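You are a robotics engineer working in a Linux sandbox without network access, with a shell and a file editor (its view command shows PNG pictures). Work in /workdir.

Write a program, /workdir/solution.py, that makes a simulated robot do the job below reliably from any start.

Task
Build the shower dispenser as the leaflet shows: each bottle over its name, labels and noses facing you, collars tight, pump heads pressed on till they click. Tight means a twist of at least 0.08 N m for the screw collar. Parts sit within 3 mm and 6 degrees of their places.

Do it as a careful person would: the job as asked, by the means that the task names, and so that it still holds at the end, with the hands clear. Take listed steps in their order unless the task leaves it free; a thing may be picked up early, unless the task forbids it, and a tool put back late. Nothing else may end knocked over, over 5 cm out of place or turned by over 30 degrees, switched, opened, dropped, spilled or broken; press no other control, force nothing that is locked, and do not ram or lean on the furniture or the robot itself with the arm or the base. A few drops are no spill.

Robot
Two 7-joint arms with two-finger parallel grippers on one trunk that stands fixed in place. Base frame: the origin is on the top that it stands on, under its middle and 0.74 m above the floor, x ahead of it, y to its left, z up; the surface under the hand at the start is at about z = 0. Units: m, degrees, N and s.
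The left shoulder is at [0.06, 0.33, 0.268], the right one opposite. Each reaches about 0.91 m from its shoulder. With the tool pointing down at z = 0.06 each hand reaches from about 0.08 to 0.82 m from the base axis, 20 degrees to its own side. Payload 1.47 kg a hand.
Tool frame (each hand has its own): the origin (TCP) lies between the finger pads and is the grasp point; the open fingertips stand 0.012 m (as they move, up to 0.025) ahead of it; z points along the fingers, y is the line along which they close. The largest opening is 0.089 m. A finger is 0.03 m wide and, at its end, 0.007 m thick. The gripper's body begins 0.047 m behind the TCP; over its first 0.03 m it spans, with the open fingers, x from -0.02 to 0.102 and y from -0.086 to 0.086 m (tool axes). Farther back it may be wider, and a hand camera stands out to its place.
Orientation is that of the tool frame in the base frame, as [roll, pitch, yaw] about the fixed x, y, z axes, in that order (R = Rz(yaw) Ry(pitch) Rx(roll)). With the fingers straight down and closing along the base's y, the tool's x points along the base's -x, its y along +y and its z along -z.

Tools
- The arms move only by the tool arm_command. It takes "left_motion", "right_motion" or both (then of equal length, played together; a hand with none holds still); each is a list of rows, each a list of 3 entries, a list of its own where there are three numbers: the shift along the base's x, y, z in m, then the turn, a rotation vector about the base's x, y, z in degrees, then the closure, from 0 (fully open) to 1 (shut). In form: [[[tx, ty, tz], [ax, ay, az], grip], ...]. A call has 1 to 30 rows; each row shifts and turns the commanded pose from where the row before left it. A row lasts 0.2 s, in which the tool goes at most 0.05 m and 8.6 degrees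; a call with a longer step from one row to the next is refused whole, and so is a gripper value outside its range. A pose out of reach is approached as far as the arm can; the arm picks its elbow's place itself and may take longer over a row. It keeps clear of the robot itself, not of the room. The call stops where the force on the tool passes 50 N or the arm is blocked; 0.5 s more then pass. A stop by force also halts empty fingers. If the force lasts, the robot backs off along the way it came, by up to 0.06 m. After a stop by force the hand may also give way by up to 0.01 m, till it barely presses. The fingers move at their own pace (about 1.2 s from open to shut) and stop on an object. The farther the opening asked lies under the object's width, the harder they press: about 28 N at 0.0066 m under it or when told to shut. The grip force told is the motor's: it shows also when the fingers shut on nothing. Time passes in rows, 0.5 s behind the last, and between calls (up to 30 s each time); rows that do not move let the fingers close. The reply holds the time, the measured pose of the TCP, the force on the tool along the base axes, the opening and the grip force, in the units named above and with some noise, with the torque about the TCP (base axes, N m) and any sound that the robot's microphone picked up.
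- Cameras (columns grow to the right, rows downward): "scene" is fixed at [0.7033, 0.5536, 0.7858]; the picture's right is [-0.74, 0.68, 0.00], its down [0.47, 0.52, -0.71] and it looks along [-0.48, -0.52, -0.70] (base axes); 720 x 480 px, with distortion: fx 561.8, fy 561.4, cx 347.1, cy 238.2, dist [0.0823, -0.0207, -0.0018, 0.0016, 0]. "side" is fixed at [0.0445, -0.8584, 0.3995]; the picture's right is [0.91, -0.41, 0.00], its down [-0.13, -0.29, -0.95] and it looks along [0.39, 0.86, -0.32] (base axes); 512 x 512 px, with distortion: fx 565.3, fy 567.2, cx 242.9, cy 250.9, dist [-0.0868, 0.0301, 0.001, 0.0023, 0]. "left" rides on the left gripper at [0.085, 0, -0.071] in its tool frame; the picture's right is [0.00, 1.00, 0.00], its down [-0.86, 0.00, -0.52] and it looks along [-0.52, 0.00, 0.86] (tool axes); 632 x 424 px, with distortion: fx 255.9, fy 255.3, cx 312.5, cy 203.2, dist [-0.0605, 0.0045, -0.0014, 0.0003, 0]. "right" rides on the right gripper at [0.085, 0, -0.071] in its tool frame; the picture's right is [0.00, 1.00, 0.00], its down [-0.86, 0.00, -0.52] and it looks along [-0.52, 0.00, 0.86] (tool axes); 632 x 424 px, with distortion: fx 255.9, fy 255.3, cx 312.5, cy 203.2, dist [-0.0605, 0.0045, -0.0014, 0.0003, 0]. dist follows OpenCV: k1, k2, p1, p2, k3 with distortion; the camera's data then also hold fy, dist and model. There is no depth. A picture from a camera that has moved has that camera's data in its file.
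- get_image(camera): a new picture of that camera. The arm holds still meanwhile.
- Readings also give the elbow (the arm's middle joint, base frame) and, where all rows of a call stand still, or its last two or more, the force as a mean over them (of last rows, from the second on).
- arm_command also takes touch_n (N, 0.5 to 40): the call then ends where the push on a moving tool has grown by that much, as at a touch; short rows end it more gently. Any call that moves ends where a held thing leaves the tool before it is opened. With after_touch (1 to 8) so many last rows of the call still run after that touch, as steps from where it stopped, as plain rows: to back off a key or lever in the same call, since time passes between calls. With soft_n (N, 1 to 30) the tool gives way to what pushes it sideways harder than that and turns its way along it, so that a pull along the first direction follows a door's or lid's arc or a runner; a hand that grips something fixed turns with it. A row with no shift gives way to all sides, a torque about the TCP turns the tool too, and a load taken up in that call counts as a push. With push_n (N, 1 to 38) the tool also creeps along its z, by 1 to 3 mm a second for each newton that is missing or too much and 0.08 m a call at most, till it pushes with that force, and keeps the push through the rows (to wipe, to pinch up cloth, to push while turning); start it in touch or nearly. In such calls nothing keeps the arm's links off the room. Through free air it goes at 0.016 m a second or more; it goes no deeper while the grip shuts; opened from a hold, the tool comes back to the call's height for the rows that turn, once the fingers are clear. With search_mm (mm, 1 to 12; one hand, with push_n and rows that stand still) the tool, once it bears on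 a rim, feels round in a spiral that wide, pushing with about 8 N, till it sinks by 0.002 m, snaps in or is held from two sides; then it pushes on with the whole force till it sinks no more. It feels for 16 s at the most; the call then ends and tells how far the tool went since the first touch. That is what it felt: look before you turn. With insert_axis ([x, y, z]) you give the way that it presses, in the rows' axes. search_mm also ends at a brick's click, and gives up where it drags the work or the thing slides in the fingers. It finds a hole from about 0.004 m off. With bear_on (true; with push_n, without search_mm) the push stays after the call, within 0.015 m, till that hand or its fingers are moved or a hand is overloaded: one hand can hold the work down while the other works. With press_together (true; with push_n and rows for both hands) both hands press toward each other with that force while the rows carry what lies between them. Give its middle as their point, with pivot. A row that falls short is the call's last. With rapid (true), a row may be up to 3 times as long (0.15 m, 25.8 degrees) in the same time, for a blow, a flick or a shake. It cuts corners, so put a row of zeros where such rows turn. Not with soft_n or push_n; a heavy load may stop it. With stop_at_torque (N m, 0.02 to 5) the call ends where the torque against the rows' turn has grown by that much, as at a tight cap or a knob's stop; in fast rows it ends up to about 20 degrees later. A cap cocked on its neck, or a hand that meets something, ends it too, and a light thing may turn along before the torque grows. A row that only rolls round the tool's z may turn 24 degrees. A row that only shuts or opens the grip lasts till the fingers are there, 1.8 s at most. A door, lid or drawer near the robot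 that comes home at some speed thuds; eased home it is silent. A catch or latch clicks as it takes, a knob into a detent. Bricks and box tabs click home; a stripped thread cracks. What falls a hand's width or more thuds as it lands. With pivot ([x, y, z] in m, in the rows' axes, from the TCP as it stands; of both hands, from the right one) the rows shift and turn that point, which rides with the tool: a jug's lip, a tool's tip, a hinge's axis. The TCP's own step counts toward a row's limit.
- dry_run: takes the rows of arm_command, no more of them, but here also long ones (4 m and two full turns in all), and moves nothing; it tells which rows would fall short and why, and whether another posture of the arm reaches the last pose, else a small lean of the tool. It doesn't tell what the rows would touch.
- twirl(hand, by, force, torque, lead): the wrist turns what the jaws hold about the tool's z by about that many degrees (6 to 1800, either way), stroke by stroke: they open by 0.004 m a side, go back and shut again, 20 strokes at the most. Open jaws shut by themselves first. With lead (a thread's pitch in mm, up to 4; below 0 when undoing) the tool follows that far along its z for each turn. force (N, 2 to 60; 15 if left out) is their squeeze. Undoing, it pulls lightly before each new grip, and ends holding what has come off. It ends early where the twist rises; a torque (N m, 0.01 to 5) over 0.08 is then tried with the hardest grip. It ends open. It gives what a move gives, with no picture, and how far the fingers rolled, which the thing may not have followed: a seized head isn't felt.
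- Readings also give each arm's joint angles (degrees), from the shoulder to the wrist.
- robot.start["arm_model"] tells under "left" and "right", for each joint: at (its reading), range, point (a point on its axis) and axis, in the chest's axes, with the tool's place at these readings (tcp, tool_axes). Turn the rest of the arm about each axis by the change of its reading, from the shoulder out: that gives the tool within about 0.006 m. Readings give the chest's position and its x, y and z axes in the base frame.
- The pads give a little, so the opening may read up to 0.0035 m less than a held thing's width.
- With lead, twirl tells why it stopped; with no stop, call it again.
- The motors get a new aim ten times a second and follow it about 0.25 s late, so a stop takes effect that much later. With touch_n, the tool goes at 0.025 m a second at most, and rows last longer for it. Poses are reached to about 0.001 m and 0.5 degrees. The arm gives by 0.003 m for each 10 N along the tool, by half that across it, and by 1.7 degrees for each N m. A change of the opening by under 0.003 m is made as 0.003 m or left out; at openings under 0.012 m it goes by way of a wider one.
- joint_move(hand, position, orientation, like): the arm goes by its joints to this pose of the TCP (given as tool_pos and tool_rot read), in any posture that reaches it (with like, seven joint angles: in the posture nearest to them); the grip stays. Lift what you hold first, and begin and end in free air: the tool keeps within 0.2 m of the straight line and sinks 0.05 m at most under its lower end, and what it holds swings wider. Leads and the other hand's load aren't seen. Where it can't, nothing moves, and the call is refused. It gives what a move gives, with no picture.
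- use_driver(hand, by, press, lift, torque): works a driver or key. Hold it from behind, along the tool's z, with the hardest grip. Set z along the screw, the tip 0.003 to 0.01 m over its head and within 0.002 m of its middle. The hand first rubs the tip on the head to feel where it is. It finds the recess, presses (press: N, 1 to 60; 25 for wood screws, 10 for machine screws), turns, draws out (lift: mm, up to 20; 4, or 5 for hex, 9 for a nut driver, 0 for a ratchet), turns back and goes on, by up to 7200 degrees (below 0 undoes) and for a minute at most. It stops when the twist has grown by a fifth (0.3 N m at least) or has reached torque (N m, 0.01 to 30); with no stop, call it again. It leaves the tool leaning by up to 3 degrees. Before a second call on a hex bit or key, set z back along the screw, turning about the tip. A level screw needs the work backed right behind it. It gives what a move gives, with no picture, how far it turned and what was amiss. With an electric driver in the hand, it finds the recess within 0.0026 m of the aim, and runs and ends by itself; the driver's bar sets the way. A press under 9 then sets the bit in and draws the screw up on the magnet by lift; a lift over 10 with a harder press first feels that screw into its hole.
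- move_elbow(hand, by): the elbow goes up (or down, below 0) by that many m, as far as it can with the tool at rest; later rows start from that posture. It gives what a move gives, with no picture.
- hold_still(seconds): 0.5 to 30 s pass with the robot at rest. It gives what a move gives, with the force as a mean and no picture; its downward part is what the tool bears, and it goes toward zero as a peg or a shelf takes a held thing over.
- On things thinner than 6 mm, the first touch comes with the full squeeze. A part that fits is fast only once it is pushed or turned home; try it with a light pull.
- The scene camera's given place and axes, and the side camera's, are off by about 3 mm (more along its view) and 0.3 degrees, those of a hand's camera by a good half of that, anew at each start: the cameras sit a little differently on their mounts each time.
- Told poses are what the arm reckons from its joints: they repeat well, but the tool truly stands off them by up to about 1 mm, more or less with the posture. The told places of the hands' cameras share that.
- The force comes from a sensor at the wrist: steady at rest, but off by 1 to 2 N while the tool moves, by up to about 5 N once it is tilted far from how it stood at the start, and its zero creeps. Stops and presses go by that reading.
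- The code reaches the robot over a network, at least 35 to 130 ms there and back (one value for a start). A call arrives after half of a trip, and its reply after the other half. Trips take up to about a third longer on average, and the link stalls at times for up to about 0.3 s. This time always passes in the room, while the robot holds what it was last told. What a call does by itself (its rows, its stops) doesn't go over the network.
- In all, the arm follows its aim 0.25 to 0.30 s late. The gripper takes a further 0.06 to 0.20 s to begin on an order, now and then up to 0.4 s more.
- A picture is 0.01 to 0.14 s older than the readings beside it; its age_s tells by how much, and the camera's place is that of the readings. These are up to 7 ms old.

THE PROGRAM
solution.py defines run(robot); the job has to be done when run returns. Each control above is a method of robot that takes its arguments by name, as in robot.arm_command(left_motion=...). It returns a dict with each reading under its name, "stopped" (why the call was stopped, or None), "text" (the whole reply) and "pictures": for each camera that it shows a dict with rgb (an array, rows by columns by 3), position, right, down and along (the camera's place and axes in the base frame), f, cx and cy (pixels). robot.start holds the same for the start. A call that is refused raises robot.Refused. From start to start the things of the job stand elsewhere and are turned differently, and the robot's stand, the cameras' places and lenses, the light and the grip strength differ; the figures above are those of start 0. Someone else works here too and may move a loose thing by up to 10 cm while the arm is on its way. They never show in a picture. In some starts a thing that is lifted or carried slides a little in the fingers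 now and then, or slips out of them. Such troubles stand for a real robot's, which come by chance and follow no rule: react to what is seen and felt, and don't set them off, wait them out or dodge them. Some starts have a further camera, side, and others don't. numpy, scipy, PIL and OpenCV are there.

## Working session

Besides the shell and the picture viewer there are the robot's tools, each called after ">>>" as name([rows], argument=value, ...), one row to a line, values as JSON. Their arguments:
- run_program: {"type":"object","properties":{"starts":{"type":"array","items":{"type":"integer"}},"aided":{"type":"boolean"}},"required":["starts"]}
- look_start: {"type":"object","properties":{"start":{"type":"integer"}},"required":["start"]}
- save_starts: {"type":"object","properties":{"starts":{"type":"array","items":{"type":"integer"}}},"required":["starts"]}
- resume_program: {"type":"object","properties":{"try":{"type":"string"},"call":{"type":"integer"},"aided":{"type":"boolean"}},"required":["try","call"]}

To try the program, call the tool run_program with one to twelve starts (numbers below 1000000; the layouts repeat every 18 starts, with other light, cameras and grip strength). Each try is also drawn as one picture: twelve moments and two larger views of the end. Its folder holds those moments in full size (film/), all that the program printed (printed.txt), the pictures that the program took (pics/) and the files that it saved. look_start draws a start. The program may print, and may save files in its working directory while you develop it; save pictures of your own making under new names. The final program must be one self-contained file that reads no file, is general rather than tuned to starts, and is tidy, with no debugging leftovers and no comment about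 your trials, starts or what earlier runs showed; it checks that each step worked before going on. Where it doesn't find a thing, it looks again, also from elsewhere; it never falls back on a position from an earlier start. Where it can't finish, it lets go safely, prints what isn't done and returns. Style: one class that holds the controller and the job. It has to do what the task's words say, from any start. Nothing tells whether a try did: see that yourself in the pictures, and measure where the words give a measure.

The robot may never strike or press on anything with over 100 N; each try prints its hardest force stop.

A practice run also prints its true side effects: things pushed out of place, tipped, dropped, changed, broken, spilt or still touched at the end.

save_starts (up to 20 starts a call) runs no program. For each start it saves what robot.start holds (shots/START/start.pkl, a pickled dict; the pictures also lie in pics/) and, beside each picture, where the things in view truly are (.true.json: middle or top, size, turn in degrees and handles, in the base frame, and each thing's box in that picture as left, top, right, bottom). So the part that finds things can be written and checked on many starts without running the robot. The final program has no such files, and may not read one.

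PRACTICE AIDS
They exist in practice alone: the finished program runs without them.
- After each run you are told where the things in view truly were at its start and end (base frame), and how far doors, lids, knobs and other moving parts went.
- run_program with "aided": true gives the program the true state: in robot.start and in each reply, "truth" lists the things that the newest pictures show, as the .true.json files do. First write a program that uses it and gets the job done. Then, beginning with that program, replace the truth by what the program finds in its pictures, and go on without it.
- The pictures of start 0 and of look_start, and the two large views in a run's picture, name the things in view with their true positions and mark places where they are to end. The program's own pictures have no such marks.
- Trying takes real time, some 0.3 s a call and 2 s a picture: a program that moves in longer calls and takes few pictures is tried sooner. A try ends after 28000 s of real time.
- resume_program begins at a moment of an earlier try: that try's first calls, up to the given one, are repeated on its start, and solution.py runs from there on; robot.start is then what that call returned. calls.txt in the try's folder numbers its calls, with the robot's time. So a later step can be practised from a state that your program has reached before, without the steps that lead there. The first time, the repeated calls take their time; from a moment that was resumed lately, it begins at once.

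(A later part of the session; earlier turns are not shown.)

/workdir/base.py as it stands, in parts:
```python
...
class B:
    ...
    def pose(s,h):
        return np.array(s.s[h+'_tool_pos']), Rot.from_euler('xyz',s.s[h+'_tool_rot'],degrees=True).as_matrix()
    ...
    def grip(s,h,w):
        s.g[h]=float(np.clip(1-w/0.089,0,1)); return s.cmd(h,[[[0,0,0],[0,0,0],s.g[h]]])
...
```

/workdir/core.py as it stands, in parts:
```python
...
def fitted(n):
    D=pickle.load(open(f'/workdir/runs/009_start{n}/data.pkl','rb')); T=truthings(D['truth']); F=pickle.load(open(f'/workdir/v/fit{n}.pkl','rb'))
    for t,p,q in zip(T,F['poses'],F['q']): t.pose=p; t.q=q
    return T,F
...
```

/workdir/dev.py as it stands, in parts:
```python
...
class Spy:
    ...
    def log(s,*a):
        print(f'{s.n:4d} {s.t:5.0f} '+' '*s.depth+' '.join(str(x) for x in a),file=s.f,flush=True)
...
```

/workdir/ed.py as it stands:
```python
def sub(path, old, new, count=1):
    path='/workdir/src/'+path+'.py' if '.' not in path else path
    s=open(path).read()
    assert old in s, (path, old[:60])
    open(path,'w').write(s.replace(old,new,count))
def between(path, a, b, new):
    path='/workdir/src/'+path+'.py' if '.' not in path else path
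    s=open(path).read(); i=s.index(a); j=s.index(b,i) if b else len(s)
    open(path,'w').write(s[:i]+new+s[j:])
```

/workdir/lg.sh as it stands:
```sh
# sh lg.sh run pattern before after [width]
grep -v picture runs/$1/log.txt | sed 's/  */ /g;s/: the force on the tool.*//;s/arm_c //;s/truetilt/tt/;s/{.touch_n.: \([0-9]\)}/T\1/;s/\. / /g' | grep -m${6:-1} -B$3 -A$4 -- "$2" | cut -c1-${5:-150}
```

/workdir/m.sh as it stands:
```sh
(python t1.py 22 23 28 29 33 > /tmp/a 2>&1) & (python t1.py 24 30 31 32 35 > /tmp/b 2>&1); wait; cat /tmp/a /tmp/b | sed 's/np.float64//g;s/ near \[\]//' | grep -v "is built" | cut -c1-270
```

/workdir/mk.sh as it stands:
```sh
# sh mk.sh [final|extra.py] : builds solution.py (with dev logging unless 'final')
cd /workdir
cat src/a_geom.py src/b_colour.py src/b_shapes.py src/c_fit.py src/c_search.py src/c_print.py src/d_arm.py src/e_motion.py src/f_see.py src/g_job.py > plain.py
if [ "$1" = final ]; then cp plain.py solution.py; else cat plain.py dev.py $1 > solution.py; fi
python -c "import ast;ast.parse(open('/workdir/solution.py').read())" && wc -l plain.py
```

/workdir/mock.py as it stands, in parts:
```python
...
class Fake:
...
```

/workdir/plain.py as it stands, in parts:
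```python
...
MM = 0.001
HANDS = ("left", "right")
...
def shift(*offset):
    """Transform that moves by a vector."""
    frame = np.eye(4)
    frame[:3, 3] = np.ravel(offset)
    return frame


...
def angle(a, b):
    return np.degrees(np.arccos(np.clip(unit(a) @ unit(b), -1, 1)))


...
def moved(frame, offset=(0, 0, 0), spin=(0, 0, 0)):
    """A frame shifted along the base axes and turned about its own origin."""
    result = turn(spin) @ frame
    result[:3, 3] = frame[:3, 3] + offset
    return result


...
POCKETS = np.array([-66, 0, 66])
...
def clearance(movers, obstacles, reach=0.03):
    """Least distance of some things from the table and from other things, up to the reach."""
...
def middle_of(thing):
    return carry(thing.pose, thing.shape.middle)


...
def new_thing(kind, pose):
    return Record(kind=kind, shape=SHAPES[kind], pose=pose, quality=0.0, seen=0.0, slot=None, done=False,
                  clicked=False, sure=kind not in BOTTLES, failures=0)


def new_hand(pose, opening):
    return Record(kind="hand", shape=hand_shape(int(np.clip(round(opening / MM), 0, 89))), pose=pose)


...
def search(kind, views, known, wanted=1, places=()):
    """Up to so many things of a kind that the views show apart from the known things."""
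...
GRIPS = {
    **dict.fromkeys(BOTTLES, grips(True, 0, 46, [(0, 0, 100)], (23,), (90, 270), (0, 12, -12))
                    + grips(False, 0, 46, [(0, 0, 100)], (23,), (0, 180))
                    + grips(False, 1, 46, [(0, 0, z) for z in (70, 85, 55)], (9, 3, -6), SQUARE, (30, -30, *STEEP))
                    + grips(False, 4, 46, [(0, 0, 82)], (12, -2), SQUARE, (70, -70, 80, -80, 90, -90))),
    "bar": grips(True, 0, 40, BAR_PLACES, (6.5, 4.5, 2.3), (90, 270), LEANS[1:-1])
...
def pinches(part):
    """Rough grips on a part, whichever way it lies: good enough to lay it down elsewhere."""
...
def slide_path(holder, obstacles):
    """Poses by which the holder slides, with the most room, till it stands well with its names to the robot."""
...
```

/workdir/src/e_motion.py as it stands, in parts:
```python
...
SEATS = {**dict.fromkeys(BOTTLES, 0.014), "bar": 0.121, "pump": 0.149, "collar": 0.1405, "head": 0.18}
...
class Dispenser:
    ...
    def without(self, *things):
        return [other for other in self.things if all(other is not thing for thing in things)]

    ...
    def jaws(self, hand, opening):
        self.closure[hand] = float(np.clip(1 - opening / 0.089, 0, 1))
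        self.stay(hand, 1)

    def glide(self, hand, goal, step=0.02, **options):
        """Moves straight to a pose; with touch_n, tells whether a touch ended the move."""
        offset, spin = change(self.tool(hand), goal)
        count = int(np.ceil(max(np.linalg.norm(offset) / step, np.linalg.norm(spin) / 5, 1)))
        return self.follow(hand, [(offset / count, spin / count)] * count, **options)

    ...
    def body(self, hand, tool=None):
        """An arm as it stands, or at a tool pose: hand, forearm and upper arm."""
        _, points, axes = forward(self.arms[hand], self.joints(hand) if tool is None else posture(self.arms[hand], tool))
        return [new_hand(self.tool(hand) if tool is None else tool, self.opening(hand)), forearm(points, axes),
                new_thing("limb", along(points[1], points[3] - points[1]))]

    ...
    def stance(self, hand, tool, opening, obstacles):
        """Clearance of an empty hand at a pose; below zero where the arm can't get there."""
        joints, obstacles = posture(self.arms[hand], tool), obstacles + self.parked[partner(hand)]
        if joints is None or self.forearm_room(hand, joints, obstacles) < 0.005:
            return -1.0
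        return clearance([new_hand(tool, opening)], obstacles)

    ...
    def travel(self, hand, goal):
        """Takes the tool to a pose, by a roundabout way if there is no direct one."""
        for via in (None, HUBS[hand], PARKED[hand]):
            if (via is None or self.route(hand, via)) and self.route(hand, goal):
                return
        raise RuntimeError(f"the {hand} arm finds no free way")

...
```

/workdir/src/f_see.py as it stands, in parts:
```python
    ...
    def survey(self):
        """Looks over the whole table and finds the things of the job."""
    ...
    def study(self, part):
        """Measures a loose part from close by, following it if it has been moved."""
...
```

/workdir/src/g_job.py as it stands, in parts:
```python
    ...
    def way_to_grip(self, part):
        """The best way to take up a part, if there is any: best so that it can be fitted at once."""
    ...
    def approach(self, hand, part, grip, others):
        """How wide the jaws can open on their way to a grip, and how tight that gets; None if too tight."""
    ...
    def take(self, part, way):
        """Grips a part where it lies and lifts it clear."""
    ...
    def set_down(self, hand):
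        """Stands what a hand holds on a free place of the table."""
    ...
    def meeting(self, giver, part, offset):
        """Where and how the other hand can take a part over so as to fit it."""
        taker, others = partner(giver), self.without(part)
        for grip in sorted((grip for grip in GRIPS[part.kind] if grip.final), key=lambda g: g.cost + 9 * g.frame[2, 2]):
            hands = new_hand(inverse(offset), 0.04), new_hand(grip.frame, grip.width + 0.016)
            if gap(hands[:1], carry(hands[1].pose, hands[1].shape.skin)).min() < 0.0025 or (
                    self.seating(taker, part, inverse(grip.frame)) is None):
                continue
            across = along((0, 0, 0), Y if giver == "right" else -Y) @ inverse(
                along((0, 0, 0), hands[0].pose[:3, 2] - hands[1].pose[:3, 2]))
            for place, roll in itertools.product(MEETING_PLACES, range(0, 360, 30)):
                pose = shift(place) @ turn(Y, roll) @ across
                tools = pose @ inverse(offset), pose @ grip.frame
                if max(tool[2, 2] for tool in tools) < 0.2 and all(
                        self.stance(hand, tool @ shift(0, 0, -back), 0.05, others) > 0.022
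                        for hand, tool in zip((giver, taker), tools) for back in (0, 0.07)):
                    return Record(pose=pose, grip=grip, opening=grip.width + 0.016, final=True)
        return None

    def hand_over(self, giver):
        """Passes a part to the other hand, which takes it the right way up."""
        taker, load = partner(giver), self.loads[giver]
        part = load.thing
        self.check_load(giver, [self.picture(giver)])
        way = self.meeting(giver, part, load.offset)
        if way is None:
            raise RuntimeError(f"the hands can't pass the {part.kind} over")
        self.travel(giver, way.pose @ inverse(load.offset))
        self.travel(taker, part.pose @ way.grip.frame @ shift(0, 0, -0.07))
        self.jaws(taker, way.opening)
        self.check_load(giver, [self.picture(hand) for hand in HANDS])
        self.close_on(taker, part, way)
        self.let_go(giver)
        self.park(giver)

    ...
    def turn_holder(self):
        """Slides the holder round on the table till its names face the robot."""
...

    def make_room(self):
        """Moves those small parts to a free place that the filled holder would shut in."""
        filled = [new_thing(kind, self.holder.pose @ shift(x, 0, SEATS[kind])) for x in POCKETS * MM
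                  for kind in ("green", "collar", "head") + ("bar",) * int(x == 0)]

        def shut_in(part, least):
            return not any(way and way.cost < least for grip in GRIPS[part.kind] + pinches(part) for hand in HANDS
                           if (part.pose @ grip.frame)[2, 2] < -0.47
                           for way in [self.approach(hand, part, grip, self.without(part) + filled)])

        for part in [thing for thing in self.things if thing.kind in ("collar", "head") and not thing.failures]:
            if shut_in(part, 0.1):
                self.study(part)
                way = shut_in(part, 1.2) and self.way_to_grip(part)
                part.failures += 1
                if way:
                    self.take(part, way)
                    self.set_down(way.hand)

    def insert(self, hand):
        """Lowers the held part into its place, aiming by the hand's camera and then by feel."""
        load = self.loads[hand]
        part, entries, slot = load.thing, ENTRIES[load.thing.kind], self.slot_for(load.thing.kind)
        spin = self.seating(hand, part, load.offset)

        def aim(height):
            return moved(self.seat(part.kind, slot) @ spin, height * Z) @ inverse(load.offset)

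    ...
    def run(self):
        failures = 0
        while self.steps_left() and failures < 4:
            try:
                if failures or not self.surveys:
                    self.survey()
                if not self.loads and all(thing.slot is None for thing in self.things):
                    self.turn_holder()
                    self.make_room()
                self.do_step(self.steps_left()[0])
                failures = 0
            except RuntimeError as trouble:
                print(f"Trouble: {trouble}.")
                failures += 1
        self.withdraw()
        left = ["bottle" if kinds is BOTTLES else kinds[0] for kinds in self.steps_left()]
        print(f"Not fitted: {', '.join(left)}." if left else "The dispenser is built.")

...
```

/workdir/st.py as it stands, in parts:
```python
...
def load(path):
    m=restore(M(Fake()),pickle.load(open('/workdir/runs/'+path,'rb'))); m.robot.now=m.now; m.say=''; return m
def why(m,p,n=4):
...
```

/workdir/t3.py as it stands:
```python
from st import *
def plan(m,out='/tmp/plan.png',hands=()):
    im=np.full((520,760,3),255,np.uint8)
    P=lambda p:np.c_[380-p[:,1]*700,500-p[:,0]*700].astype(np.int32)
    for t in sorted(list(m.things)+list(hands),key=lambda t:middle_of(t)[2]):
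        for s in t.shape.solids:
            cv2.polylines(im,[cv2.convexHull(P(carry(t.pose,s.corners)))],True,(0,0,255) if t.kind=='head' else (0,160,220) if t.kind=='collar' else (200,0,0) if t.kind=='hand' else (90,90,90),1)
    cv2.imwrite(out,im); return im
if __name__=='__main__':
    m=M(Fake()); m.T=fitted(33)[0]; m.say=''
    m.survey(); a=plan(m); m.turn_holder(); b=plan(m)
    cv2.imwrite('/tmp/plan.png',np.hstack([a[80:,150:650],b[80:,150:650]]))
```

```bash
cd /workdir && cat > t4.py <<'EOF'
from t3 import *
m=M(Fake()); m.T=fitted(33)[0]; m.say=''
m.survey(); p=[t for t in m.things if t.kind=='head' and middle_of(t)[0]>.35][0]
def best(o):
    rows=[]
    for g in GRIPS['head']+pinches(p):
        tool=p.pose@g.frame
        if angle(tool[:3,2],-Z)>=62: continue
        c=clearance([new_hand(tool,g.width+.006)],o)
        if c>0.0015:
            ws=[m.approach(h,p,g,o) for h in HANDS]
            rows.append((round(c*1e3,1),g.rest is not None,round(g.width*1e3),np.round(tool[:3,2],1).tolist(),np.round(tool[:3,0],1).tolist(),[w and round(w.cost,1) for w in ws],[round(1e3*m.stance(h,tool,g.width,o)) for h in HANDS],round(1e3*m.stance('right',tool@shift(0,0,-.07),g.width+.02,o)),round(1e3*m.stance('right',moved(tool@shift(0,0,-.07),.14*Z),g.width+.02,o))))
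    print(len(rows)); [print(str(r).replace('np.float64','')) for r in sorted(rows,key=lambda r:-r[0])[:5]]
best(m.without(p,m.holder)); best(m.without(p)); m.turn_holder(); best(m.without(p))
EOF
python t4.py
```

```text
4
((6.9), False, 55, [-0.0, -0.5, -0.9], [0.1, 0.9, -0.5], [(0.4), (0.4)], [6, 6], 30, 30)
((5.1), False, 55, [-0.0, -0.5, -0.9], [0.1, 0.9, -0.5], [(0.9), (0.9)], [4, 4], 30, 30)
((4.2), False, 55, [-0.1, -0.7, -0.8], [-0.1, -0.7, 0.7], [(1.1), (1.1)], [4, 4], 30, 30)
((2.0), False, 55, [-0.1, -0.7, -0.8], [-0.1, -0.7, 0.7], [None, None], [2, 2], 30, 30)
4
((6.9), False, 55, [-0.0, -0.5, -0.9], [0.1, 0.9, -0.5], [(0.4), (0.4)], [6, 6], 30, 30)
((5.1), False, 55, [-0.0, -0.5, -0.9], [0.1, 0.9, -0.5], [(0.9), (0.9)], [4, 4], 30, 30)
((4.2), False, 55, [-0.1, -0.7, -0.8], [-0.1, -0.7, 0.7], [(1.1), (1.1)], [4, 4], 30, 30)
((2.0), False, 55, [-0.1, -0.7, -0.8], [-0.1, -0.7, 0.7], [None, None], [2, 2], 30, 30)
0
```

```bash
cd /workdir && python - <<'EOF'
from ed import *
between('g_job','    def make_room(','    def insert(','''    def make_room(self, place):
        """Moves those small parts away that the holder would shut in, once it stands filled at a place."""
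        filled = [new_thing("holder", place), new_thing("bar", place @ shift(0, 0, SEATS["bar"]))] + [
            new_thing(kind, place @ shift(x, 0, SEATS[kind])) for x in POCKETS * MM for kind in ("green", "collar", "head")]

        def shut_in(part, tightness):
            others = self.without(part, self.holder) + filled
            ways = (self.approach(hand, part, grip, others) for grip in GRIPS[part.kind] + pinches(part)
                    for hand in HANDS if (part.pose @ grip.frame)[2, 2] < -0.47)
            return not any(way and way.cost < tightness for way in ways)

        for part in [thing for thing in self.things if thing.kind in ("collar", "head")]:
            if shut_in(part, 0.1):
                self.study(part)
                way = shut_in(part, 1.2) and self.way_to_grip(part)
                if way:
                    self.take(part, way)
                    self.set_down(way.hand)

''')
sub('g_job','''                    self.turn_holder()
                    self.make_room()
''','''                    self.make_room(slide_path(self.holder, self.without(self.holder))[-1])
                    self.turn_holder()
                    self.make_room(self.holder.pose)
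''')
sub('g_job','''                if max(tool[2, 2] for tool in tools) < 0.2 and all(
                        self.stance(hand, tool @ shift(0, 0, -back), 0.05, others) > 0.022
                        for hand, tool in zip((giver, taker), tools) for back in (0, 0.07)):
                    return Record(pose=pose, grip=grip, opening=grip.width + 0.016, final=True)
''','''                if max(tool[2, 2] for tool in tools) < 0.2 and all(
                        self.stance(hand, tool @ shift(0, 0, -back), 0.05, others) > 0.022
                        for hand, tool in zip((giver, taker), tools) for back in (0, 0.07)) and self.stance(
                        taker, tools[1] @ shift(0, 0, -0.09), 0.05, self.body(giver, tools[0])) > 0.027:
                    return Record(pose=pose, grip=grip, opening=grip.width + 0.016, final=True)
''')
sub('g_job','''        self.travel(taker, part.pose @ way.grip.frame @ shift(0, 0, -0.07))
        self.jaws(taker, way.opening)
''','''        self.jaws(taker, way.opening)
        self.travel(taker, part.pose @ way.grip.frame @ shift(0, 0, -0.09))
        self.glide(taker, part.pose @ way.grip.frame @ shift(0, 0, -0.06))
''')
EOF
sh mk.sh; sh m.sh
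```

```text
1706 plain.py
22  Hr3/3 grL0 brL0 crL7*s crL0 baL1 puR1 puR0 puR0 coR3[3s] coR1 coR1 heR0 heR0 heR6* bad 0 sim 1342 cpu 51
23  ? Hr18/18 ? grL0 crL0 brL0 baL2 puR1 puR0 puR0 coR2[3s] coR1 coR2 heR0 heR0 heL18*P heL6* bad 0 sim 1387 cpu 75
28  Hr7/7 crL0 grL12*P brL8*s brL0 grL7*s grL0 baL0 puR0 puR0 puR1 coR1 coR1 coL5 heR1 heR0 heR0 bad 0 sim 1413 cpu 47
29  Hl4/4 brL2 crL1 grL10*s grL0 baL2 puR0 puR0 puR0 coR2 coR3 coR2 heR0 heR1 heR1 bad 0 sim 1336 cpu 51
33  ? heR8*[4s]s Hl6/6 brL0 grL0 crL0 baL3 puR1 puR1 puR0 coR2 coR2 coR2 heR0 heR2 heR0 bad 0 sim 1315 cpu 63
24  ? heR15*P Hr14/14 grL0 crL0 brL8*s brL0 baL0 puR1 puR0 puR0 coR1 coR1 coR3 heR1 heR0 heR7* bad 0 sim 1418 cpu 54
30  Hr25/25 brL0 grL0 crL0 baL0 puR1 puR1 puR1 coR0 coR2 coR2 heR3 heR2 heR5* bad 0 sim 1292 cpu 73
31  Hl16/16 grL0 crL0 brL0 baL0 puR1 puR0 puR0 coR2 coR1 coR1 heR2 heR0 heR6* bad 0 sim 1346 cpu 53
32  ? Hr19/19 ? crL0 grL7*s grL0 brL8*s brL0 baL0 puR0 puR0 puR0 coR2 coR1 coR2 heR1 heR0 heR0 bad 0 sim 1435 cpu 83
35  Hr8/8 crL0 brL0 grL0 baL0 puR1 puR0 puR1 coR2 coR2 coR2 heR1 heR0 heR5* bad 0 sim 1329 cpu 61
```

>>> run_program(starts=[4,5,12,14], aided=true)

```text
start 4: the program ran to its end; ended at 1475 s after 595 calls; force stops 0; side effects: none; picture: runs/011_start4/film.png
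truly, at the start (base frame, m): slate holder middle [0.371, -0.07, 0.068], turned -77.0 degrees; square green bottle middle [0.377, 0.132, 0.076], turned 76.0 degrees; square cream bottle middle [0.457, 0.287, 0.023], turned -27.0 degrees; square brown bottle middle [0.442, 0.213, 0.068], turned 10.0 degrees; locking bar middle [0.265, 0.24, 0.02], turned -90.0 degrees; dip-tube pump middle [0.39, -0.275, 0.088], turned -90.0 degrees; dip-tube pump middle [0.39, -0.33, 0.088], turned -90.0 degrees; dip-tube pump middle [0.39, -0.385, 0.088], turned -90.0 degrees; screw collar middle [0.338, -0.245, 0.019], turned 77.0 degrees; pump head middle [0.265, -0.17, 0.011], turned 6.0 degrees; screw collar middle [0.32, -0.33, 0.019], turned -90.0 degrees; pump head middle [0.245, -0.351, 0.019], turned -117.0 degrees; screw collar middle [0.262, -0.436, 0.016], turned 163.0 degrees; pump head middle [0.169, -0.23, 0.011], turned -5.0 degrees; pump board middle [0.32, -0.33, 0.065], turned -90.0 degrees; dispenser leaflet middle [0.571, -0.078, 0.133], turned -91.0 degrees
truly, at the end (base frame, m): slate holder middle [0.37, -0.053, 0.068], turned -90.0 degrees; square green bottle middle [0.371, 0.014, 0.082], turned -90.0 degrees; square cream bottle middle [0.37, -0.052, 0.082], turned -91.0 degrees; square brown bottle middle [0.37, -0.119, 0.082], turned -90.0 degrees; locking bar middle [0.371, -0.053, 0.125], turned -90.0 degrees; dip-tube pump middle [0.37, 0.014, 0.107], turned 169.0 degrees; dip-tube pump middle [0.371, -0.051, 0.107], turned -14.0 degrees; dip-tube pump middle [0.37, -0.12, 0.107], turned 171.0 degrees; screw collar middle [0.371, 0.014, 0.143], turned 106.0 degrees; pump head middle [0.355, 0.014, 0.184], turned -91.0 degrees; screw collar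 middle [0.37, -0.052, 0.143], turned -138.0 degrees; pump head middle [0.356, -0.051, 0.185], turned -91.0 degrees; screw collar middle [0.37, -0.119, 0.143], turned -104.0 degrees; pump head middle [0.355, -0.119, 0.185], turned -92.0 degrees; pump board middle [0.32, -0.33, 0.065], turned -90.0 degrees
Trouble: the bar slipped out of the left hand.
The dispenser is built.

start 5: the program ran to its end; ended at 1750 s after 740 calls; force stops 0; side effects: none; picture: runs/011_start5/film.png
truly, at the start (base frame, m): slate holder middle [0.281, -0.005, 0.068], turned 29.0 degrees; square green bottle middle [0.441, 0.278, 0.068], turned 21.0 degrees; square cream bottle middle [0.351, 0.411, 0.076], turned -90.0 degrees; square brown bottle middle [0.441, 0.423, 0.068], turned -17.0 degrees; locking bar middle [0.265, 0.326, 0.02], turned -90.0 degrees; dip-tube pump middle [0.39, -0.175, 0.088], turned -90.0 degrees; dip-tube pump middle [0.39, -0.23, 0.088], turned -90.0 degrees; dip-tube pump middle [0.39, -0.285, 0.088], turned -90.0 degrees; screw collar middle [0.32, -0.175, 0.019], turned -90.0 degrees; pump head middle [0.252, -0.175, 0.019], turned -90.0 degrees; screw collar middle [0.32, -0.23, 0.019], turned -90.0 degrees; pump head middle [0.252, -0.23, 0.019], turned -90.0 degrees; screw collar middle [0.334, -0.303, 0.019], turned 140.0 degrees; pump head middle [0.199, -0.337, 0.009], turned -98.0 degrees; pump board middle [0.32, -0.23, 0.065], turned -90.0 degrees; dispenser leaflet middle [0.552, -0.035, 0.133], turned -85.0 degrees
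truly, at the end (base frame, m): slate holder middle [0.309, 0.042, 0.068], turned -90.0 degrees; square green bottle middle [0.309, 0.109, 0.082], turned -91.0 degrees; square cream bottle middle [0.31, 0.042, 0.082], turned -90.0 degrees; square brown bottle middle [0.309, -0.024, 0.082], turned -91.0 degrees; locking bar middle [0.31, 0.041, 0.125], turned -90.0 degrees; dip-tube pump middle [0.309, 0.109, 0.107], turned 153.0 degrees; dip-tube pump middle [0.31, 0.042, 0.107], turned -25.0 degrees; dip-tube pump middle [0.309, -0.024, 0.107], turned -32.0 degrees; screw collar middle [0.309, 0.109, 0.143], turned -46.0 degrees; pump head middle [0.293, 0.109, 0.184], turned -91.0 degrees; screw collar middle [0.31, 0.042, 0.143], turned -90.0 degrees; pump head middle [0.294, 0.043, 0.183], turned -91.0 degrees; screw collar middle [0.309, -0.024, 0.143], turned -161.0 degrees; pump head middle [0.199, -0.337, 0.009], turned -98.0 degrees; bottle board middle [0.31, 0.326, 0.008], turned -90.0 degrees
Trouble: the bar slipped out of the left hand.
Trouble: the pump isn't where it was.
Trouble: the head slipped out of the right hand.
Trouble: there is no way to grip a head.
Trouble: there is no way to grip a head.
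Trouble: there is no way to grip a head.
Trouble: there is no way to grip a head.
Not fitted: head.

start 12: the program ran to its end; ended at 645 s after 279 calls; force stops 0; side effects: ds bar is still touched; picture: runs/011_start12/film.png
truly, at the start (base frame, m): slate holder middle [0.354, -0.097, 0.068], turned 37.0 degrees; square green bottle middle [0.469, 0.083, 0.068], turned 176.0 degrees; square cream bottle middle [0.386, 0.256, 0.076], turned 16.0 degrees; square brown bottle middle [0.369, 0.159, 0.076], turned 96.0 degrees; locking bar middle [0.301, 0.18, 0.02], turned -86.0 degrees; dip-tube pump middle [0.44, -0.325, 0.088], turned -90.0 degrees; dip-tube pump middle [0.44, -0.38, 0.088], turned -90.0 degrees; dip-tube pump middle [0.44, -0.435, 0.088], turned -90.0 degrees; screw collar middle [0.366, -0.247, 0.011], turned 91.0 degrees; pump head middle [0.375, -0.314, 0.019], turned -148.0 degrees; screw collar middle [0.37, -0.38, 0.019], turned -90.0 degrees; pump head middle [0.262, -0.313, 0.011], turned 177.0 degrees; screw collar middle [0.387, -0.464, 0.019], turned -58.0 degrees; pump head middle [0.301, -0.533, 0.011], turned -86.0 degrees; pump board middle [0.37, -0.38, 0.065], turned -90.0 degrees; yellow t-shirt middle [0.606, -0.542, 0.031], its own corners (two of the hem, then the upper outer ends) [[0.574, -0.553, 0.009], [0.6, -0.56, 0.001], [0.664, -0.628, 0.001], [0.579, -0.442, 0.002]], the middle of its top edge [0.649, -0.525, 0.002], 22% lying open
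truly, at the end (base frame, m): slate holder middle [0.229, -0.067, 0.068], turned -91.0 degrees; square green bottle middle [0.23, 0.0, 0.082], turned -90.0 degrees; square cream bottle middle [0.23, -0.067, 0.082], turned -90.0 degrees; square brown bottle middle [0.228, -0.132, 0.082], turned -91.0 degrees; locking bar middle [0.239, 0.5, 0.364], turned -120.0 degrees; dip-tube pump middle [0.44, -0.325, 0.088], turned -90.0 degrees; dip-tube pump middle [0.44, -0.38, 0.088], turned -90.0 degrees; dip-tube pump middle [0.44, -0.435, 0.088], turned -90.0 degrees; screw collar middle [0.366, -0.247, 0.011], turned 91.0 degrees; pump head middle [0.375, -0.314, 0.019], turned -148.0 degrees; screw collar middle [0.37, -0.38, 0.019], turned -90.0 degrees; pump head middle [0.262, -0.313, 0.011], turned 177.0 degrees; screw collar middle [0.387, -0.464, 0.019], turned -58.0 degrees; pump head middle [0.301, -0.533, 0.011], turned -86.0 degrees; pump board middle [0.37, -0.38, 0.065], turned -90.0 degrees
Trouble: the holder isn't where it was.
Trouble: the holder isn't where it was.
Trouble: the holder isn't where it was.
Trouble: the holder isn't where it was.
Trouble: the holder isn't where it was.
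Trouble: there is no room to set the bar down.
Not fitted: bar, pump, pump, pump, collar, collar, collar, head, head, head.

start 14: the program ran to its end; ended at 724 s after 321 calls; force stops 0; side effects: none; picture: runs/011_start14/film.png
truly, at the start (base frame, m): slate holder middle [0.361, -0.016, 0.068], turned 172.0 degrees; square green bottle middle [0.507, 0.246, 0.062], turned 89.0 degrees; square cream bottle middle [0.49, 0.426, 0.068], turned -25.0 degrees; square brown bottle middle [0.507, 0.358, 0.023], turned -23.0 degrees; locking bar middle [0.313, 0.33, 0.02], turned -90.0 degrees; dip-tube pump middle [0.44, -0.175, 0.088], turned -90.0 degrees; dip-tube pump middle [0.44, -0.23, 0.088], turned -90.0 degrees; dip-tube pump middle [0.44, -0.285, 0.088], turned -90.0 degrees; screw collar middle [0.391, -0.157, 0.019], turned 19.0 degrees; pump head middle [0.302, -0.175, 0.019], turned -90.0 degrees; screw collar middle [0.37, -0.23, 0.019], turned -90.0 degrees; pump head middle [0.291, -0.23, 0.019], turned 19.0 degrees; screw collar middle [0.379, -0.29, 0.019], turned 100.0 degrees; pump head middle [0.303, -0.322, 0.019], turned 98.0 degrees; pump board middle [0.37, -0.23, 0.065], turned -90.0 degrees; dispenser leaflet middle [0.605, 0.04, 0.133], turned -90.0 degrees
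truly, at the end (base frame, m): slate holder middle [0.307, 0.042, 0.068], turned -92.0 degrees; square green bottle middle [0.31, 0.108, 0.082], turned -92.0 degrees; square cream bottle middle [0.306, 0.042, 0.082], turned -92.0 degrees; square brown bottle middle [0.304, -0.023, 0.082], turned -92.0 degrees; locking bar middle [0.339, 0.433, 0.012], turned -158.0 degrees; dip-tube pump middle [0.44, -0.175, 0.088], turned -90.0 degrees; dip-tube pump middle [0.44, -0.23, 0.088], turned -90.0 degrees; dip-tube pump middle [0.44, -0.285, 0.088], turned -90.0 degrees; screw collar middle [0.391, -0.157, 0.019], turned 19.0 degrees; pump head middle [0.302, -0.175, 0.019], turned -90.0 degrees; screw collar middle [0.37, -0.23, 0.019], turned -90.0 degrees; pump head middle [0.291, -0.23, 0.019], turned 19.0 degrees; screw collar middle [0.379, -0.29, 0.019], turned 100.0 degrees; pump head middle [0.303, -0.322, 0.019], turned 98.0 degrees; bottle board middle [0.358, 0.33, 0.008], turned -90.0 degrees
Trouble: the holder isn't where it was.
Trouble: the holder isn't where it was.
Trouble: the holder isn't where it was.
Trouble: the bar slipped out of the left hand.
Trouble: there is no way to grip a bar.
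Not fitted: bar, pump, pump, pump, collar, collar, collar, head, head, head.
```

```bash
cd /workdir && sh lg.sh 011_start4 '!!' 16 1 170; echo; sh lg.sh 011_start5 '!!' 9 1 170; echo; sh lg.sh 011_start14 '!!' 18 0 170
```

```text
 182 424  joint l p [305 216.6 146.1] F [-0.2 -0.2 0.1] o 88.8 
 184 427  joint l p [224.3 217 146.4] F [-0.4 -0.1 0.1] o 88.8 
 185 427 < study cpu3 bar [264.9 239.8 20.2] y90.1 t0.0 q0.40 ERR [-0.1 -0.2 0.2] dy-179.9 tt 0 
 185 427 < way_to_grip cpu0 way(left fin=True open=0.064 cost=0.1 dir=[ -0 0 -10.])
 185 427 > take bar [264.9 239.8 20.2] y90.1 t0.0 q0.40 way(left fin=True open=0.064 cost=0.1 dir=[ -0 0 -10.])
 186 434  joint l p [264.7 240 107.5] F [-0.2 -0.3 0.3] o 88.8 
 187 436  l p [264.6 240.1 107.4] F [-0.2 -0.3 0.4] o 64.0 
 188 436 < check d [ 0.2 0.1 -0.2] [ 0 0 -0.] q0.42 bar [265 239.9 20 ] y90.1 t0.0 q0.40 ERR [ 0 -0.1 0 ] dy-179.9 tt 0
 189 437  l p [264.8 239.7 97.4] F [-0.3 0 0 ] o 64.0 
 190 443  l T5 p [264.8 239.7 40.4] F [-0.3 0 0.3] o 64.0 
 191 444  l T5 p [265 239.9 38.4] F [-0.3 -0.2 0 ] o 64.0 
 192 446  l p [265 239.9 38.3] F [-0.3 -0.1 0.1] o 40.0 
 193 447  l p [265.3 240 63.8] F [-0.5 0 -0.9] o 40.0 
 193 447 > insert left
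 194 449  l p [265.1 240 103.3] F [-0.3 -0.3 -0.3] o 40.0 
 195 451  joint l p [339.8 129.8 187 ] F [0 0.1 0.2] o 5.1 stopped (left hand): the held thing left the tool; the commanded pose is now the measured 
 195 451 !! insert the bar slipped out of the left hand
 195 451 > survey

 187 448  l p [265.4 358.2 105.5] F [-0.2 -0.2 0.5] o 64.0 
 188 448 < check d [ 0.3 -0.2 0.1] [ 0 -0 -0.] q0.55 bar [265.5 326.3 19.6] y-90.5 t0.0 q0.44 ERR [ 0.5 0.3 -0.4] dy-0.5 tt 0
 189 449  l p [265 354.1 96.6] F [-0.2 -0.2 0.7] o 64.0 
 190 456  l T5 p [266 333 42.3] F [-0.3 -0.2 0.6] o 64.0 
 191 457  l T5 p [265.5 332.5 40.1] F [-0.2 -0.1 0.3] o 64.0 
 192 459  l p [265.8 332.5 40.2] F [ 0.2 -0.1 0.7] o 40.0 
 193 460  l p [265.3 333 65 ] F [-0.4 -0.1 0.1] o 40.0 
 193 460 > insert left
 194 462  l p [265.5 332.8 135.5] F [-0.2 -0.2 0.6] o 8.4 stopped in row 4 (left hand): the held thing left the tool; the commanded pose is now the 
 194 462 !! insert the bar slipped out of the left hand
 194 462 > survey

 43 126  joint r p [ 420.4 -360.6 230.9] F [-0.4 -0.1 0.2] o 88.7 
 44 127  r p [ 420.6 -360.1 190.4] F [-0.1 -0.5 0.1] o 88.7 
 46 129  r p [ 420.5 -360.5 230 ] F [ 0 -0.5 0 ] o 88.7 
 47 133  joint r p [ 348.9 -236.2 206.7] F [-0.1 -0.6 0.1] o 88.7 
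 48 134  r p [ 348.9 -236.5 166.8] F [ 0.3 -0.3 0.2] o 88.7 
 49 134 < study cpu2 collar [ 379.9 -290.4 19 ] y172.3 t0.0 q0.54 ERR [ 0.9 -0.4 0 ] dy0.0 tt 0 
 49 134 > slide_holder
 49 134 < holder_grip cpu0 right 19 of 19 end [301.9 43.8]
 50 152  r p [ 348 -236.4 205.7] F [ 0.1 -0.1 0.1] o 88.7 
 51 154  joint r p [361.5 -15.4 173.3] F [-0.1 -0.5 0.2] o 88.7 
 52 155  r p [361.6 -15.9 173.3] F [ 0 -0.5 0.2] o 88.7 
 53 155 < check d [-0 0.1 0 ] [-0 -0 -0.] q0.43 holder [361.9 -16 67.5] y172.3 t0.0 q0.40 ERR [ 0.9 -0 -0.5] dy0.3 tt 0
 54 156  r p [362.2 -16.5 163.1] F [-0.1 -0.4 0 ] o 88.7 
 55 159  r p [361.7 -16 62.5] F [-0.1 -0.2 0.2] o 88.7 
 56 163  r T5 p [362 -16 32.6] F [ 0.2 -0.3 0.2] o 88.7 
 57 165  r p [361.6 -15.9 32.6] F [-1.8 1.6 1.7] o 84.0 
 58 171  r p [301.4 -15.9 30.3] F [ 0.7 0.9 -0.2] o 85.3 
 59 177  r p [301.4 42.2 28.8] F [ 0 -3.9 -4.2] o 85.3 
 60 177 !! check the holder isn't where it was
```

```bash
cd /workdir && cat > sl.py <<'EOF'
import re,sys,glob,numpy as np
for f in sorted(sum([glob.glob(f'runs/{p}*/log.txt') for p in sys.argv[1:]],[])):
    out=[]
    for l in open(f):
        m=re.search(r'^\s*(\d+).*< check_load q(\S+) d \[([^\]]*)\] \[([^\]]*)\] (\w+)',l)
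        if m:
            d=np.array(m[3].split(),float); r=np.array(m[4].split(),float); e=re.search(r'ERR \[([^\]]*)\]',l)
            e=e and np.array(e[1].split(),float)
            if np.linalg.norm(d)>2 or np.linalg.norm(r)>4 or (e is not None and np.linalg.norm(e)>2.2): out.append(f'{m[1]} {m[5]} q{m[2]} d{d.round().astype(int)} r{r.round().astype(int)} E{e}')
        if 'slipped' in l: out.append(' '.join(l.split()[:1]+l.split()[5:7]))
    print(f[5:-8],*out,sep='\n   ')
EOF
python sl.py 010 011
```

```text
010_start1
   198 pump q0.54 d[-2  0  4] r[0 1 0] E[ 1.7  0.2 -3.6]
   201 pump q0.62 d[0 0 0] r[0 0 0] E[ 2.2 -0.2 -3.3]
   205 pump q0.60 d[-1  0  2] r[0 3 0] E[ 0.4 -0.8 -5.5]
   208 pump q0.60 d[0 0 0] r[0 0 0] E[ 1.  -0.2 -5.3]
   238 pump q0.44 d[-2  0  3] r[0 2 0] E[ 1.2  0.2 -3.4]
   241 pump q0.55 d[0 0 0] r[0 0 0] E[ 1.2 -0.7 -3.2]
   264 pump q0.55 d[-3  0  4] r[0 0 0] E[ 1.7 -0.5 -2.7]
   267 pump q0.67 d[0 0 0] r[0 0 0] E[ 2.4 -0.6 -3.5]
   271 pump q0.63 d[0 0 1] r[0 3 0] E[-0.4  0.1 -4.3]
   274 pump q0.74 d[0 0 0] r[0 0 0] E[ 0.1 -0.8 -4.2]
   348 collar q0.50 d[-2  0  2] r[ 0 -1  0] E[ 2.5 -0.8 -2.3]
   351 collar q0.58 d[0 0 0] r[0 0 0] E[ 2.8 -0.2 -1.6]
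   395 collar q0.38 d[-2  0  3] r[0 3 0] E[ 4.5 -0.1 -2.4]
   398 collar q0.39 d[0 0 0] r[0 0 0] E[ 4.4 -0.5 -2.4]
010_start2
   118 cream slipped
   187 brown q0.47 d[0 0 0] r[0 0 0] E[-0.3 -1.  -2. ]
   190 brown q0.49 d[0 0 0] r[0 0 0] E[-0.8 -0.8 -2.4]
011_start12
   110 brown q0.56 d[0 0 1] r[0 0 0] E[-0.6 -0.2 -2.4]
   113 brown q0.62 d[0 0 0] r[0 0 0] E[-0.2 -0.7 -2.6]
   147 green q0.69 d[0 0 0] r[0 0 0] E[ 0.5 -1.6 -2.5]
011_start14
   138 green q0.55 d[-2  0 -1] r[ 0 -1  0] E[-0.2  0.3 -0.2]
   163 green q0.52 d[0 0 0] r[0 0 0] E[-1.3  0.5 -2.1]
   290 bar slipped
011_start4
   116 brown q0.48 d[ 0  0 -1] r[0 0 0] E[ 0.3 -0.7 -2.3]
   119 brown q0.51 d[0 0 0] r[0 0 0] E[ 0.6 -1.  -2.2]
   195 bar slipped
   402 collar q0.73 d[0 0 1] r[0 0 0] E[ 1.9  0.9 -0.9]
   405 collar q0.73 d[0 0 0] r[0 0 0] E[ 2.2  0.8 -1.9]
   445 collar q0.62 d[-2 -1 -1] r[ 0 -2  0] E[ 1.1  0.6 -1.9]
   448 collar q0.69 d[0 0 0] r[0 0 0] E[ 1.5  1.  -1.4]
   523 head q0.58 d[ 2  0 -2] r[0 4 1] E[ 1.1  0.1 -0.9]
   570 head q0.32 d[-3  0  1] r[1 4 0] E[ 0.4  0.2 -1.8]
011_start5
   172 brown q0.49 d[0 0 0] r[0 0 0] E[-0.7  0.9 -1.9]
   194 bar slipped
   236 bar q0.41 d[1 0 4] r[0 3 0] E[ 0.3 -0.4 -0.8]
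   397 collar q0.57 d[-2  0  1] r[ 0 -1  0] E[ 2.2  0.6 -1.7]
   400 collar q0.61 d[0 0 0] r[0 0 0] E[ 1.8  0.7 -1.5]
   482 head q0.68 d[ 4  0 -1] r[0 7 1] E[-1.3  0.7  1.4]
   485 head q0.70 d[0 0 0] r[0 0 0] E[-1.4  0.6  1.8]
   488 head q0.72 d[0 0 0] r[0 0 0] E[-1.6  0.8  1.6]
   550 head slipped
```

```bash
cd /workdir && grep -h '!!' runs/011_start{5,12,14}/log.txt | cut -c1-90 | awk '{$2="";print}' | tr '\n' ';'; echo; sh lg.sh 011_start5 'head slipped' 14 0 170; cat > t2.py <<'EOF'
from st import *
import glob
for run,kind in (('011_start14','bar'),('011_start5','head')):
    f=sorted(glob.glob(f'/workdir/runs/{run}/state_fail*.pkl'),key=lambda s:int(s.split('fail')[1][:-4]))[-1]
    m=load(f[len('/workdir/runs/'):])
    p=[t for t in m.things if t.kind==kind and t.slot is None][0]; p.failures=0
    why(m,p)
EOF
python t2.py
```

```text
194  !! insert the bar slipped out of the left hand;524  !! check the pump isn't where it was;550  !! insert the head slipped out of the right hand;647  !! do_step there is no way to grip a head;678  !! do_step there is no way to grip a head;708  !! do_step there is no way to grip a head;738  !! do_step there is no way to grip a head;66  !! check the holder isn't where it was;202  !! check the holder isn't where it was;227  !! check the holder isn't where it was;252  !! check the holder isn't where it was;277  !! check the holder isn't where it was;277  !! set_down there is no room to set the bar down;60  !! check the holder isn't where it was;241  !! check the holder isn't where it was;266  !! check the holder isn't where it was;290  !! insert the bar slipped out of the left hand;319  !! do_step there is no way to grip a bar;
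 534 1399  joint l p [359.9 170 359.9] F [-0.2 -0.2 0.6] o 88.8 
 536 1401  joint l p [359.8 450.6 359.9] F [ 0 -0.3 0.5] o 88.8 
 538 1403  joint l p [239.4 500.3 379.3] F [-0.2 -0.4 0.6] o 88.8 
 539 1406  joint r p [360.2 50.1 459.5] F [0.1 0.6 0 ] o 24.0 
 541 1408  joint r p [ 360.1 -181 460 ] F [0.4 0.2 0 ] o 24.0 
 543 1411  joint r p [ 450.7 -300.3 460 ] F [0 0.5 0 ] o 24.0 
 545 1414  joint r p [ 359.6 -170.3 459.9] F [ 0.2 -0.1 -0.2] o 24.0 
 547 1417  joint r p [ 360.1 -449.4 460 ] F [0.1 0.4 0.1] o 24.0 
 549 1419  joint r p [ 239.7 -499.9 379.7] F [0.1 0.2 0.1] o 23.6 
 549 1419 > find_things
 549 1419 < find_things cpu1 left [ 0.3 -0.7 2.4] [-0.1 2 -1.4] right [-0.3 -1 -0.7] [-0.3 0.8 1.2]
 549 1419 > do_step
 549 1419 > insert right
 550 1422  joint r p [ 295.4 -470.7 371 ] F [-0.3 0.5 0 ] o 0.0 stopped (right hand): the held thing left the tool; the commanded pose is now the measured heard: thud
 550 1422 !! insert the head slipped out of the right hand
part bar [339.3 433.2  11.2] z [-0.  0. 10.] x [-9.3 -3.8 -0. ]
  left 44 [(1.6, 'bottle board', 'f1 t0 rel0 b30 '), (1.6, 'bottle board', 'f1 t0 rel0 b30 '), (1.6, 'bottle board', 'f1 t0 rel0 b30 '), (-0.6, 'bottle board', 'f1 t0 rel0 b30 ')]
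  right 12 [(-1.3, 'bottle board', 'f1 t20 rel20 b-1000 '), (-1.3, 'bottle board', 'f1 t20 rel20 b-1000 '), (-3.2, 'bottle board', 'f1 t20 rel20 b-1000 '), (-3.2, 'bottle board', 'f1 t20 rel20 b-1000 ')]
part head [ 199.4 -337.2    7.6] z [-9.9  1.3  0.1] x [-0.2 -2.3  9.7]
  right 524 [(4.6, 'pump board', 'f0 t26 rel115 b3 '), (4.4, 'table', 'f0 t26 rel115 b3 '), (3.1, 'table', 'f0 t29 rel115 b30 '), (3.1, 'table', 'f0 t29 rel115 b25 ')]
  left 433 [(5.7, 'pump board', 'f0 t26 rel115 b-1000 '), (5.3, 'table', 'f0 t11 rel100 b29 '), (5.3, 'pump board', 'f0 t11 rel100 b28 '), (4.6, 'pump board', 'f0 t26 rel115 b-1000 ')]
```

```bash
cd /workdir && grep -h "check d.*holder" runs/011_start{4,5,12,14}/log.txt | sed 's/  */ /g' | awk '{print}' | sed 's/< check//;s/holder \[[^]]*\]//;s/t0.0 q[0-9.]*//;s/truetilt.*//' | cut -c1-110 | head -48; sed -n '/def view/,$p' core.py
```

```text
 53 155  d [ 0.1 0.1 -0. ] [ 0. 0. -0.1] q0.47  y-76.9  ERR [ 0.1 0.8 -0.5] dy0.1 
 59 167  d [ 1.1 -0.3 0. ] [ 0. -0. 3.3] q0.38  y-86.5  ERR [ 1. 0.7 -0.5] dy0.5 
 61 168  d [-0.1 -0.3 -0. ] [ 0. -0. -0.5] q0.38  y-89.9  ERR [-0. 0.8 -0.5] dy0.1 
 69 181  d [-0.8 1.2 -0. ] [ 0. 0. -0.4] q0.46  y-90.3  ERR [ 0.1 1. -0.5] dy-0.3 
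 89 236  d [-0.7 -0.3 -0. ] [-0. 0. -0.] q0.47  y-90.3  ERR [-0.5 0.8 -0.5] dy-0.3 
 92 239  d [ 0. -0.1 -0. ] [ 0. -0. 0.] q0.49  y-90.3  ERR [-0.5 0.7 -0.5] dy-0.3 
 116 293  d [ 0.2 -0.5 0. ] [-0. -0. -0.] q0.49  y-90.3  ERR [-0.3 0.2 -0.5] dy-0.3 
 119 297  d [ 0.1 -0. -0. ] [ 0. -0. -0.] q0.53  y-90.4  ERR [-0.2 0.2 -0.5] dy-0.4 
 169 400  d [-0.1 2.2 0. ] [0. 0. 0.] q0.41  y-90.3  ERR [-0.3 2.3 -0.5] dy-0.3 
 172 404  d [ 0.1 -0. 0. ] [ 0. -0. 0.] q0.46  y-90.3  ERR [-0.3 2.3 -0.5] dy-0.3 
 237 543  d [-0.5 -0.1 -0. ] [-0. 0. -0.1] q0.49  y-90.4  ERR [-0.9 1.1 -0.5] dy-0.4 
 240 546  d [ 0.2 -0.1 0. ] [-0. -0. -0.] q0.32  y-90.4  ERR [-0.7 1. -0.5] dy-0.4 
 52 151  d [ 0. 0.1 -0. ] [0. 0. 0.] q0.48  y28.7  ERR [-0.4 0.4 -0.5] dy-0.3 
 59 173  d [-7.3 -0.1 0. ] [-0. 0. 1.8] q0.36  y-88.3  ERR [-0.6 -0.3 -0.5] dy-0.3 
 61 174  d [0.5 0. 0. ] [ 0. 0. -0.6] q0.39  y-90.2  ERR [-0.3 -0.2 -0.5] dy-0.2 
 69 190  d [0.5 0.7 0. ] [ 0. 0. -0.2] q0.46  y-90.4  ERR [ 0.1 0.5 -0.4] dy-0.4 
 105 292  d [-0. 0.1 -0. ] [0. 0. 0.] q0.52  y-90.4  ERR [ 0.1 0.6 -0.4] dy-0.4 
 108 296  d [ 0.2 -0.2 0. ] [ 0. 0. -0.] q0.52  y-90.4  ERR [ 0.3 0.4 -0.4] dy-0.4 
 143 360  d [-0.1 2.4 0. ] [ 0. -0. -0.] q0.40  y-90.4  ERR [ 0.2 2.8 -0.4] dy-0.4 
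 146 363  d [ 0.1 -0.9 0. ] [ 0. -0. 0.] q0.35  y-90.4  ERR [ 0.4 1.9 -0.4] dy-0.4 
 169 410  d [ 0.1 -1.3 0. ] [-0. -0. -0.1] q0.36  y-90.5  ERR [ 0.5 0.6 -0.4] dy-0.5 
 172 414  d [-0.1 -0.2 0. ] [-0. -0. -0.1] q0.35  y-90.6  ERR [ 0.4 0.4 -0.4] dy-0.6 
 236 533  d [ 0.6 -0.3 0. ] [-0. -0. 0.] q0.37  y-90.4  ERR [ 0.3 0.4 -0.4] dy-0.4 
 239 537  d [-0.1 0.3 0. ] [-0. -0. -0.] q0.38  y-90.4  ERR [ 0.2 0.6 -0.4] dy-0.4 
 56 180  d [ 0.3 0.8 -0. ] [ 0. 0. -0.1] q0.42  y36.5  ERR [-0.1 0.1 -0.5] dy-0.5 
 64 206  d [-1.5 -0.3 0. ] [-0. -0. 0.7] q0.18  y-88.9  ERR [-10.9 -0.9 -0.5] dy0.1 
 110 314  d [ 0.7 0.1 -0. ] [ 0. -0. 0.] q0.55  y-90.6  ERR [-0. 0. -0.5] dy0.4 
 113 317  d [ 0. 0. -0.] [ 0. -0. -0.] q0.55  y-90.6  ERR [-0. 0.1 -0.5] dy0.4 
 144 374  d [-0.3 0.1 -0. ] [-0. 0. -0.] q0.42  y-90.7  ERR [-0.3 0.1 -0.5] dy0.3 
 147 377  d [ 0.3 -0.2 -0. ] [-0. 0. -0.] q0.44  y-90.7  ERR [-0. -0. -0.5] dy0.3 
 175 428  d [-0.5 0.6 -0. ] [0. 0. 0.1] q0.49  y-90.6  ERR [-0.5 0.5 -0.5] dy0.4 
 178 432  d [ 0. -0.2 0. ] [ 0. -0. 0.] q0.52  y-90.6  ERR [-0.5 0.3 -0.5] dy0.4 
 53 155  d [-0. 0.1 0. ] [-0. -0. -0.] q0.43  y172.3  ERR [ 0.9 -0. -0.5] dy0.3 
 109 295  d [-0.2 0.3 -0. ] [-0. 0. -0.] q0.42  y-91.7  ERR [ 0.8 0.6 -0.5] dy0.3 
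 112 298  d [ 0.1 0. -0. ] [-0. -0. -0.] q0.43  y-91.8  ERR [ 0.9 0.6 -0.5] dy0.2 
 160 398  d [-0.5 -0.6 0. ] [0. 0. 0.] q0.34  y-91.7  ERR [ 0.4 0. -0.5] dy0.3 
 163 402  d [-0.2 -1.2 0. ] [-0. 0. 0.] q0.45  y-91.7  ERR [ 0.2 -1.2 -0.5] dy0.3 
 212 503  d [0.8 1.7 0. ] [ 0. -0. -0.] q0.29  y-91.7  ERR [ 1. 0.5 -0.5] dy0.3 
 215 506  d [0.3 2.5 0. ] [ 0. -0. -0.] q0.47  y-91.7  ERR [ 1.4 2.9 -0.5] dy0.3 
 218 509  d [-0.2 0. 0. ] [-0. 0. 0.] q0.42  y-91.7  ERR [ 1.2 2.9 -0.5] dy0.3 
def view(run,n):
    d=pickle.load(open(f'/workdir/runs/{run}/views/{n}.pkl','rb')); v=Record(**d); v.rgb=cv2.imdecode(v.jpg,1)
    v.image=cv2.GaussianBlur(v.rgb.astype(np.float32),(0,0),.6); v.maps=colour_maps(v.image*(TABLE_TINT/v.tint).astype(np.float32))
    v.arms=[new_hand(p,o) if k=='hand' else new_thing(k,p) for k,p,o in v.arms]; v.things=things_of(v.state); return v
```

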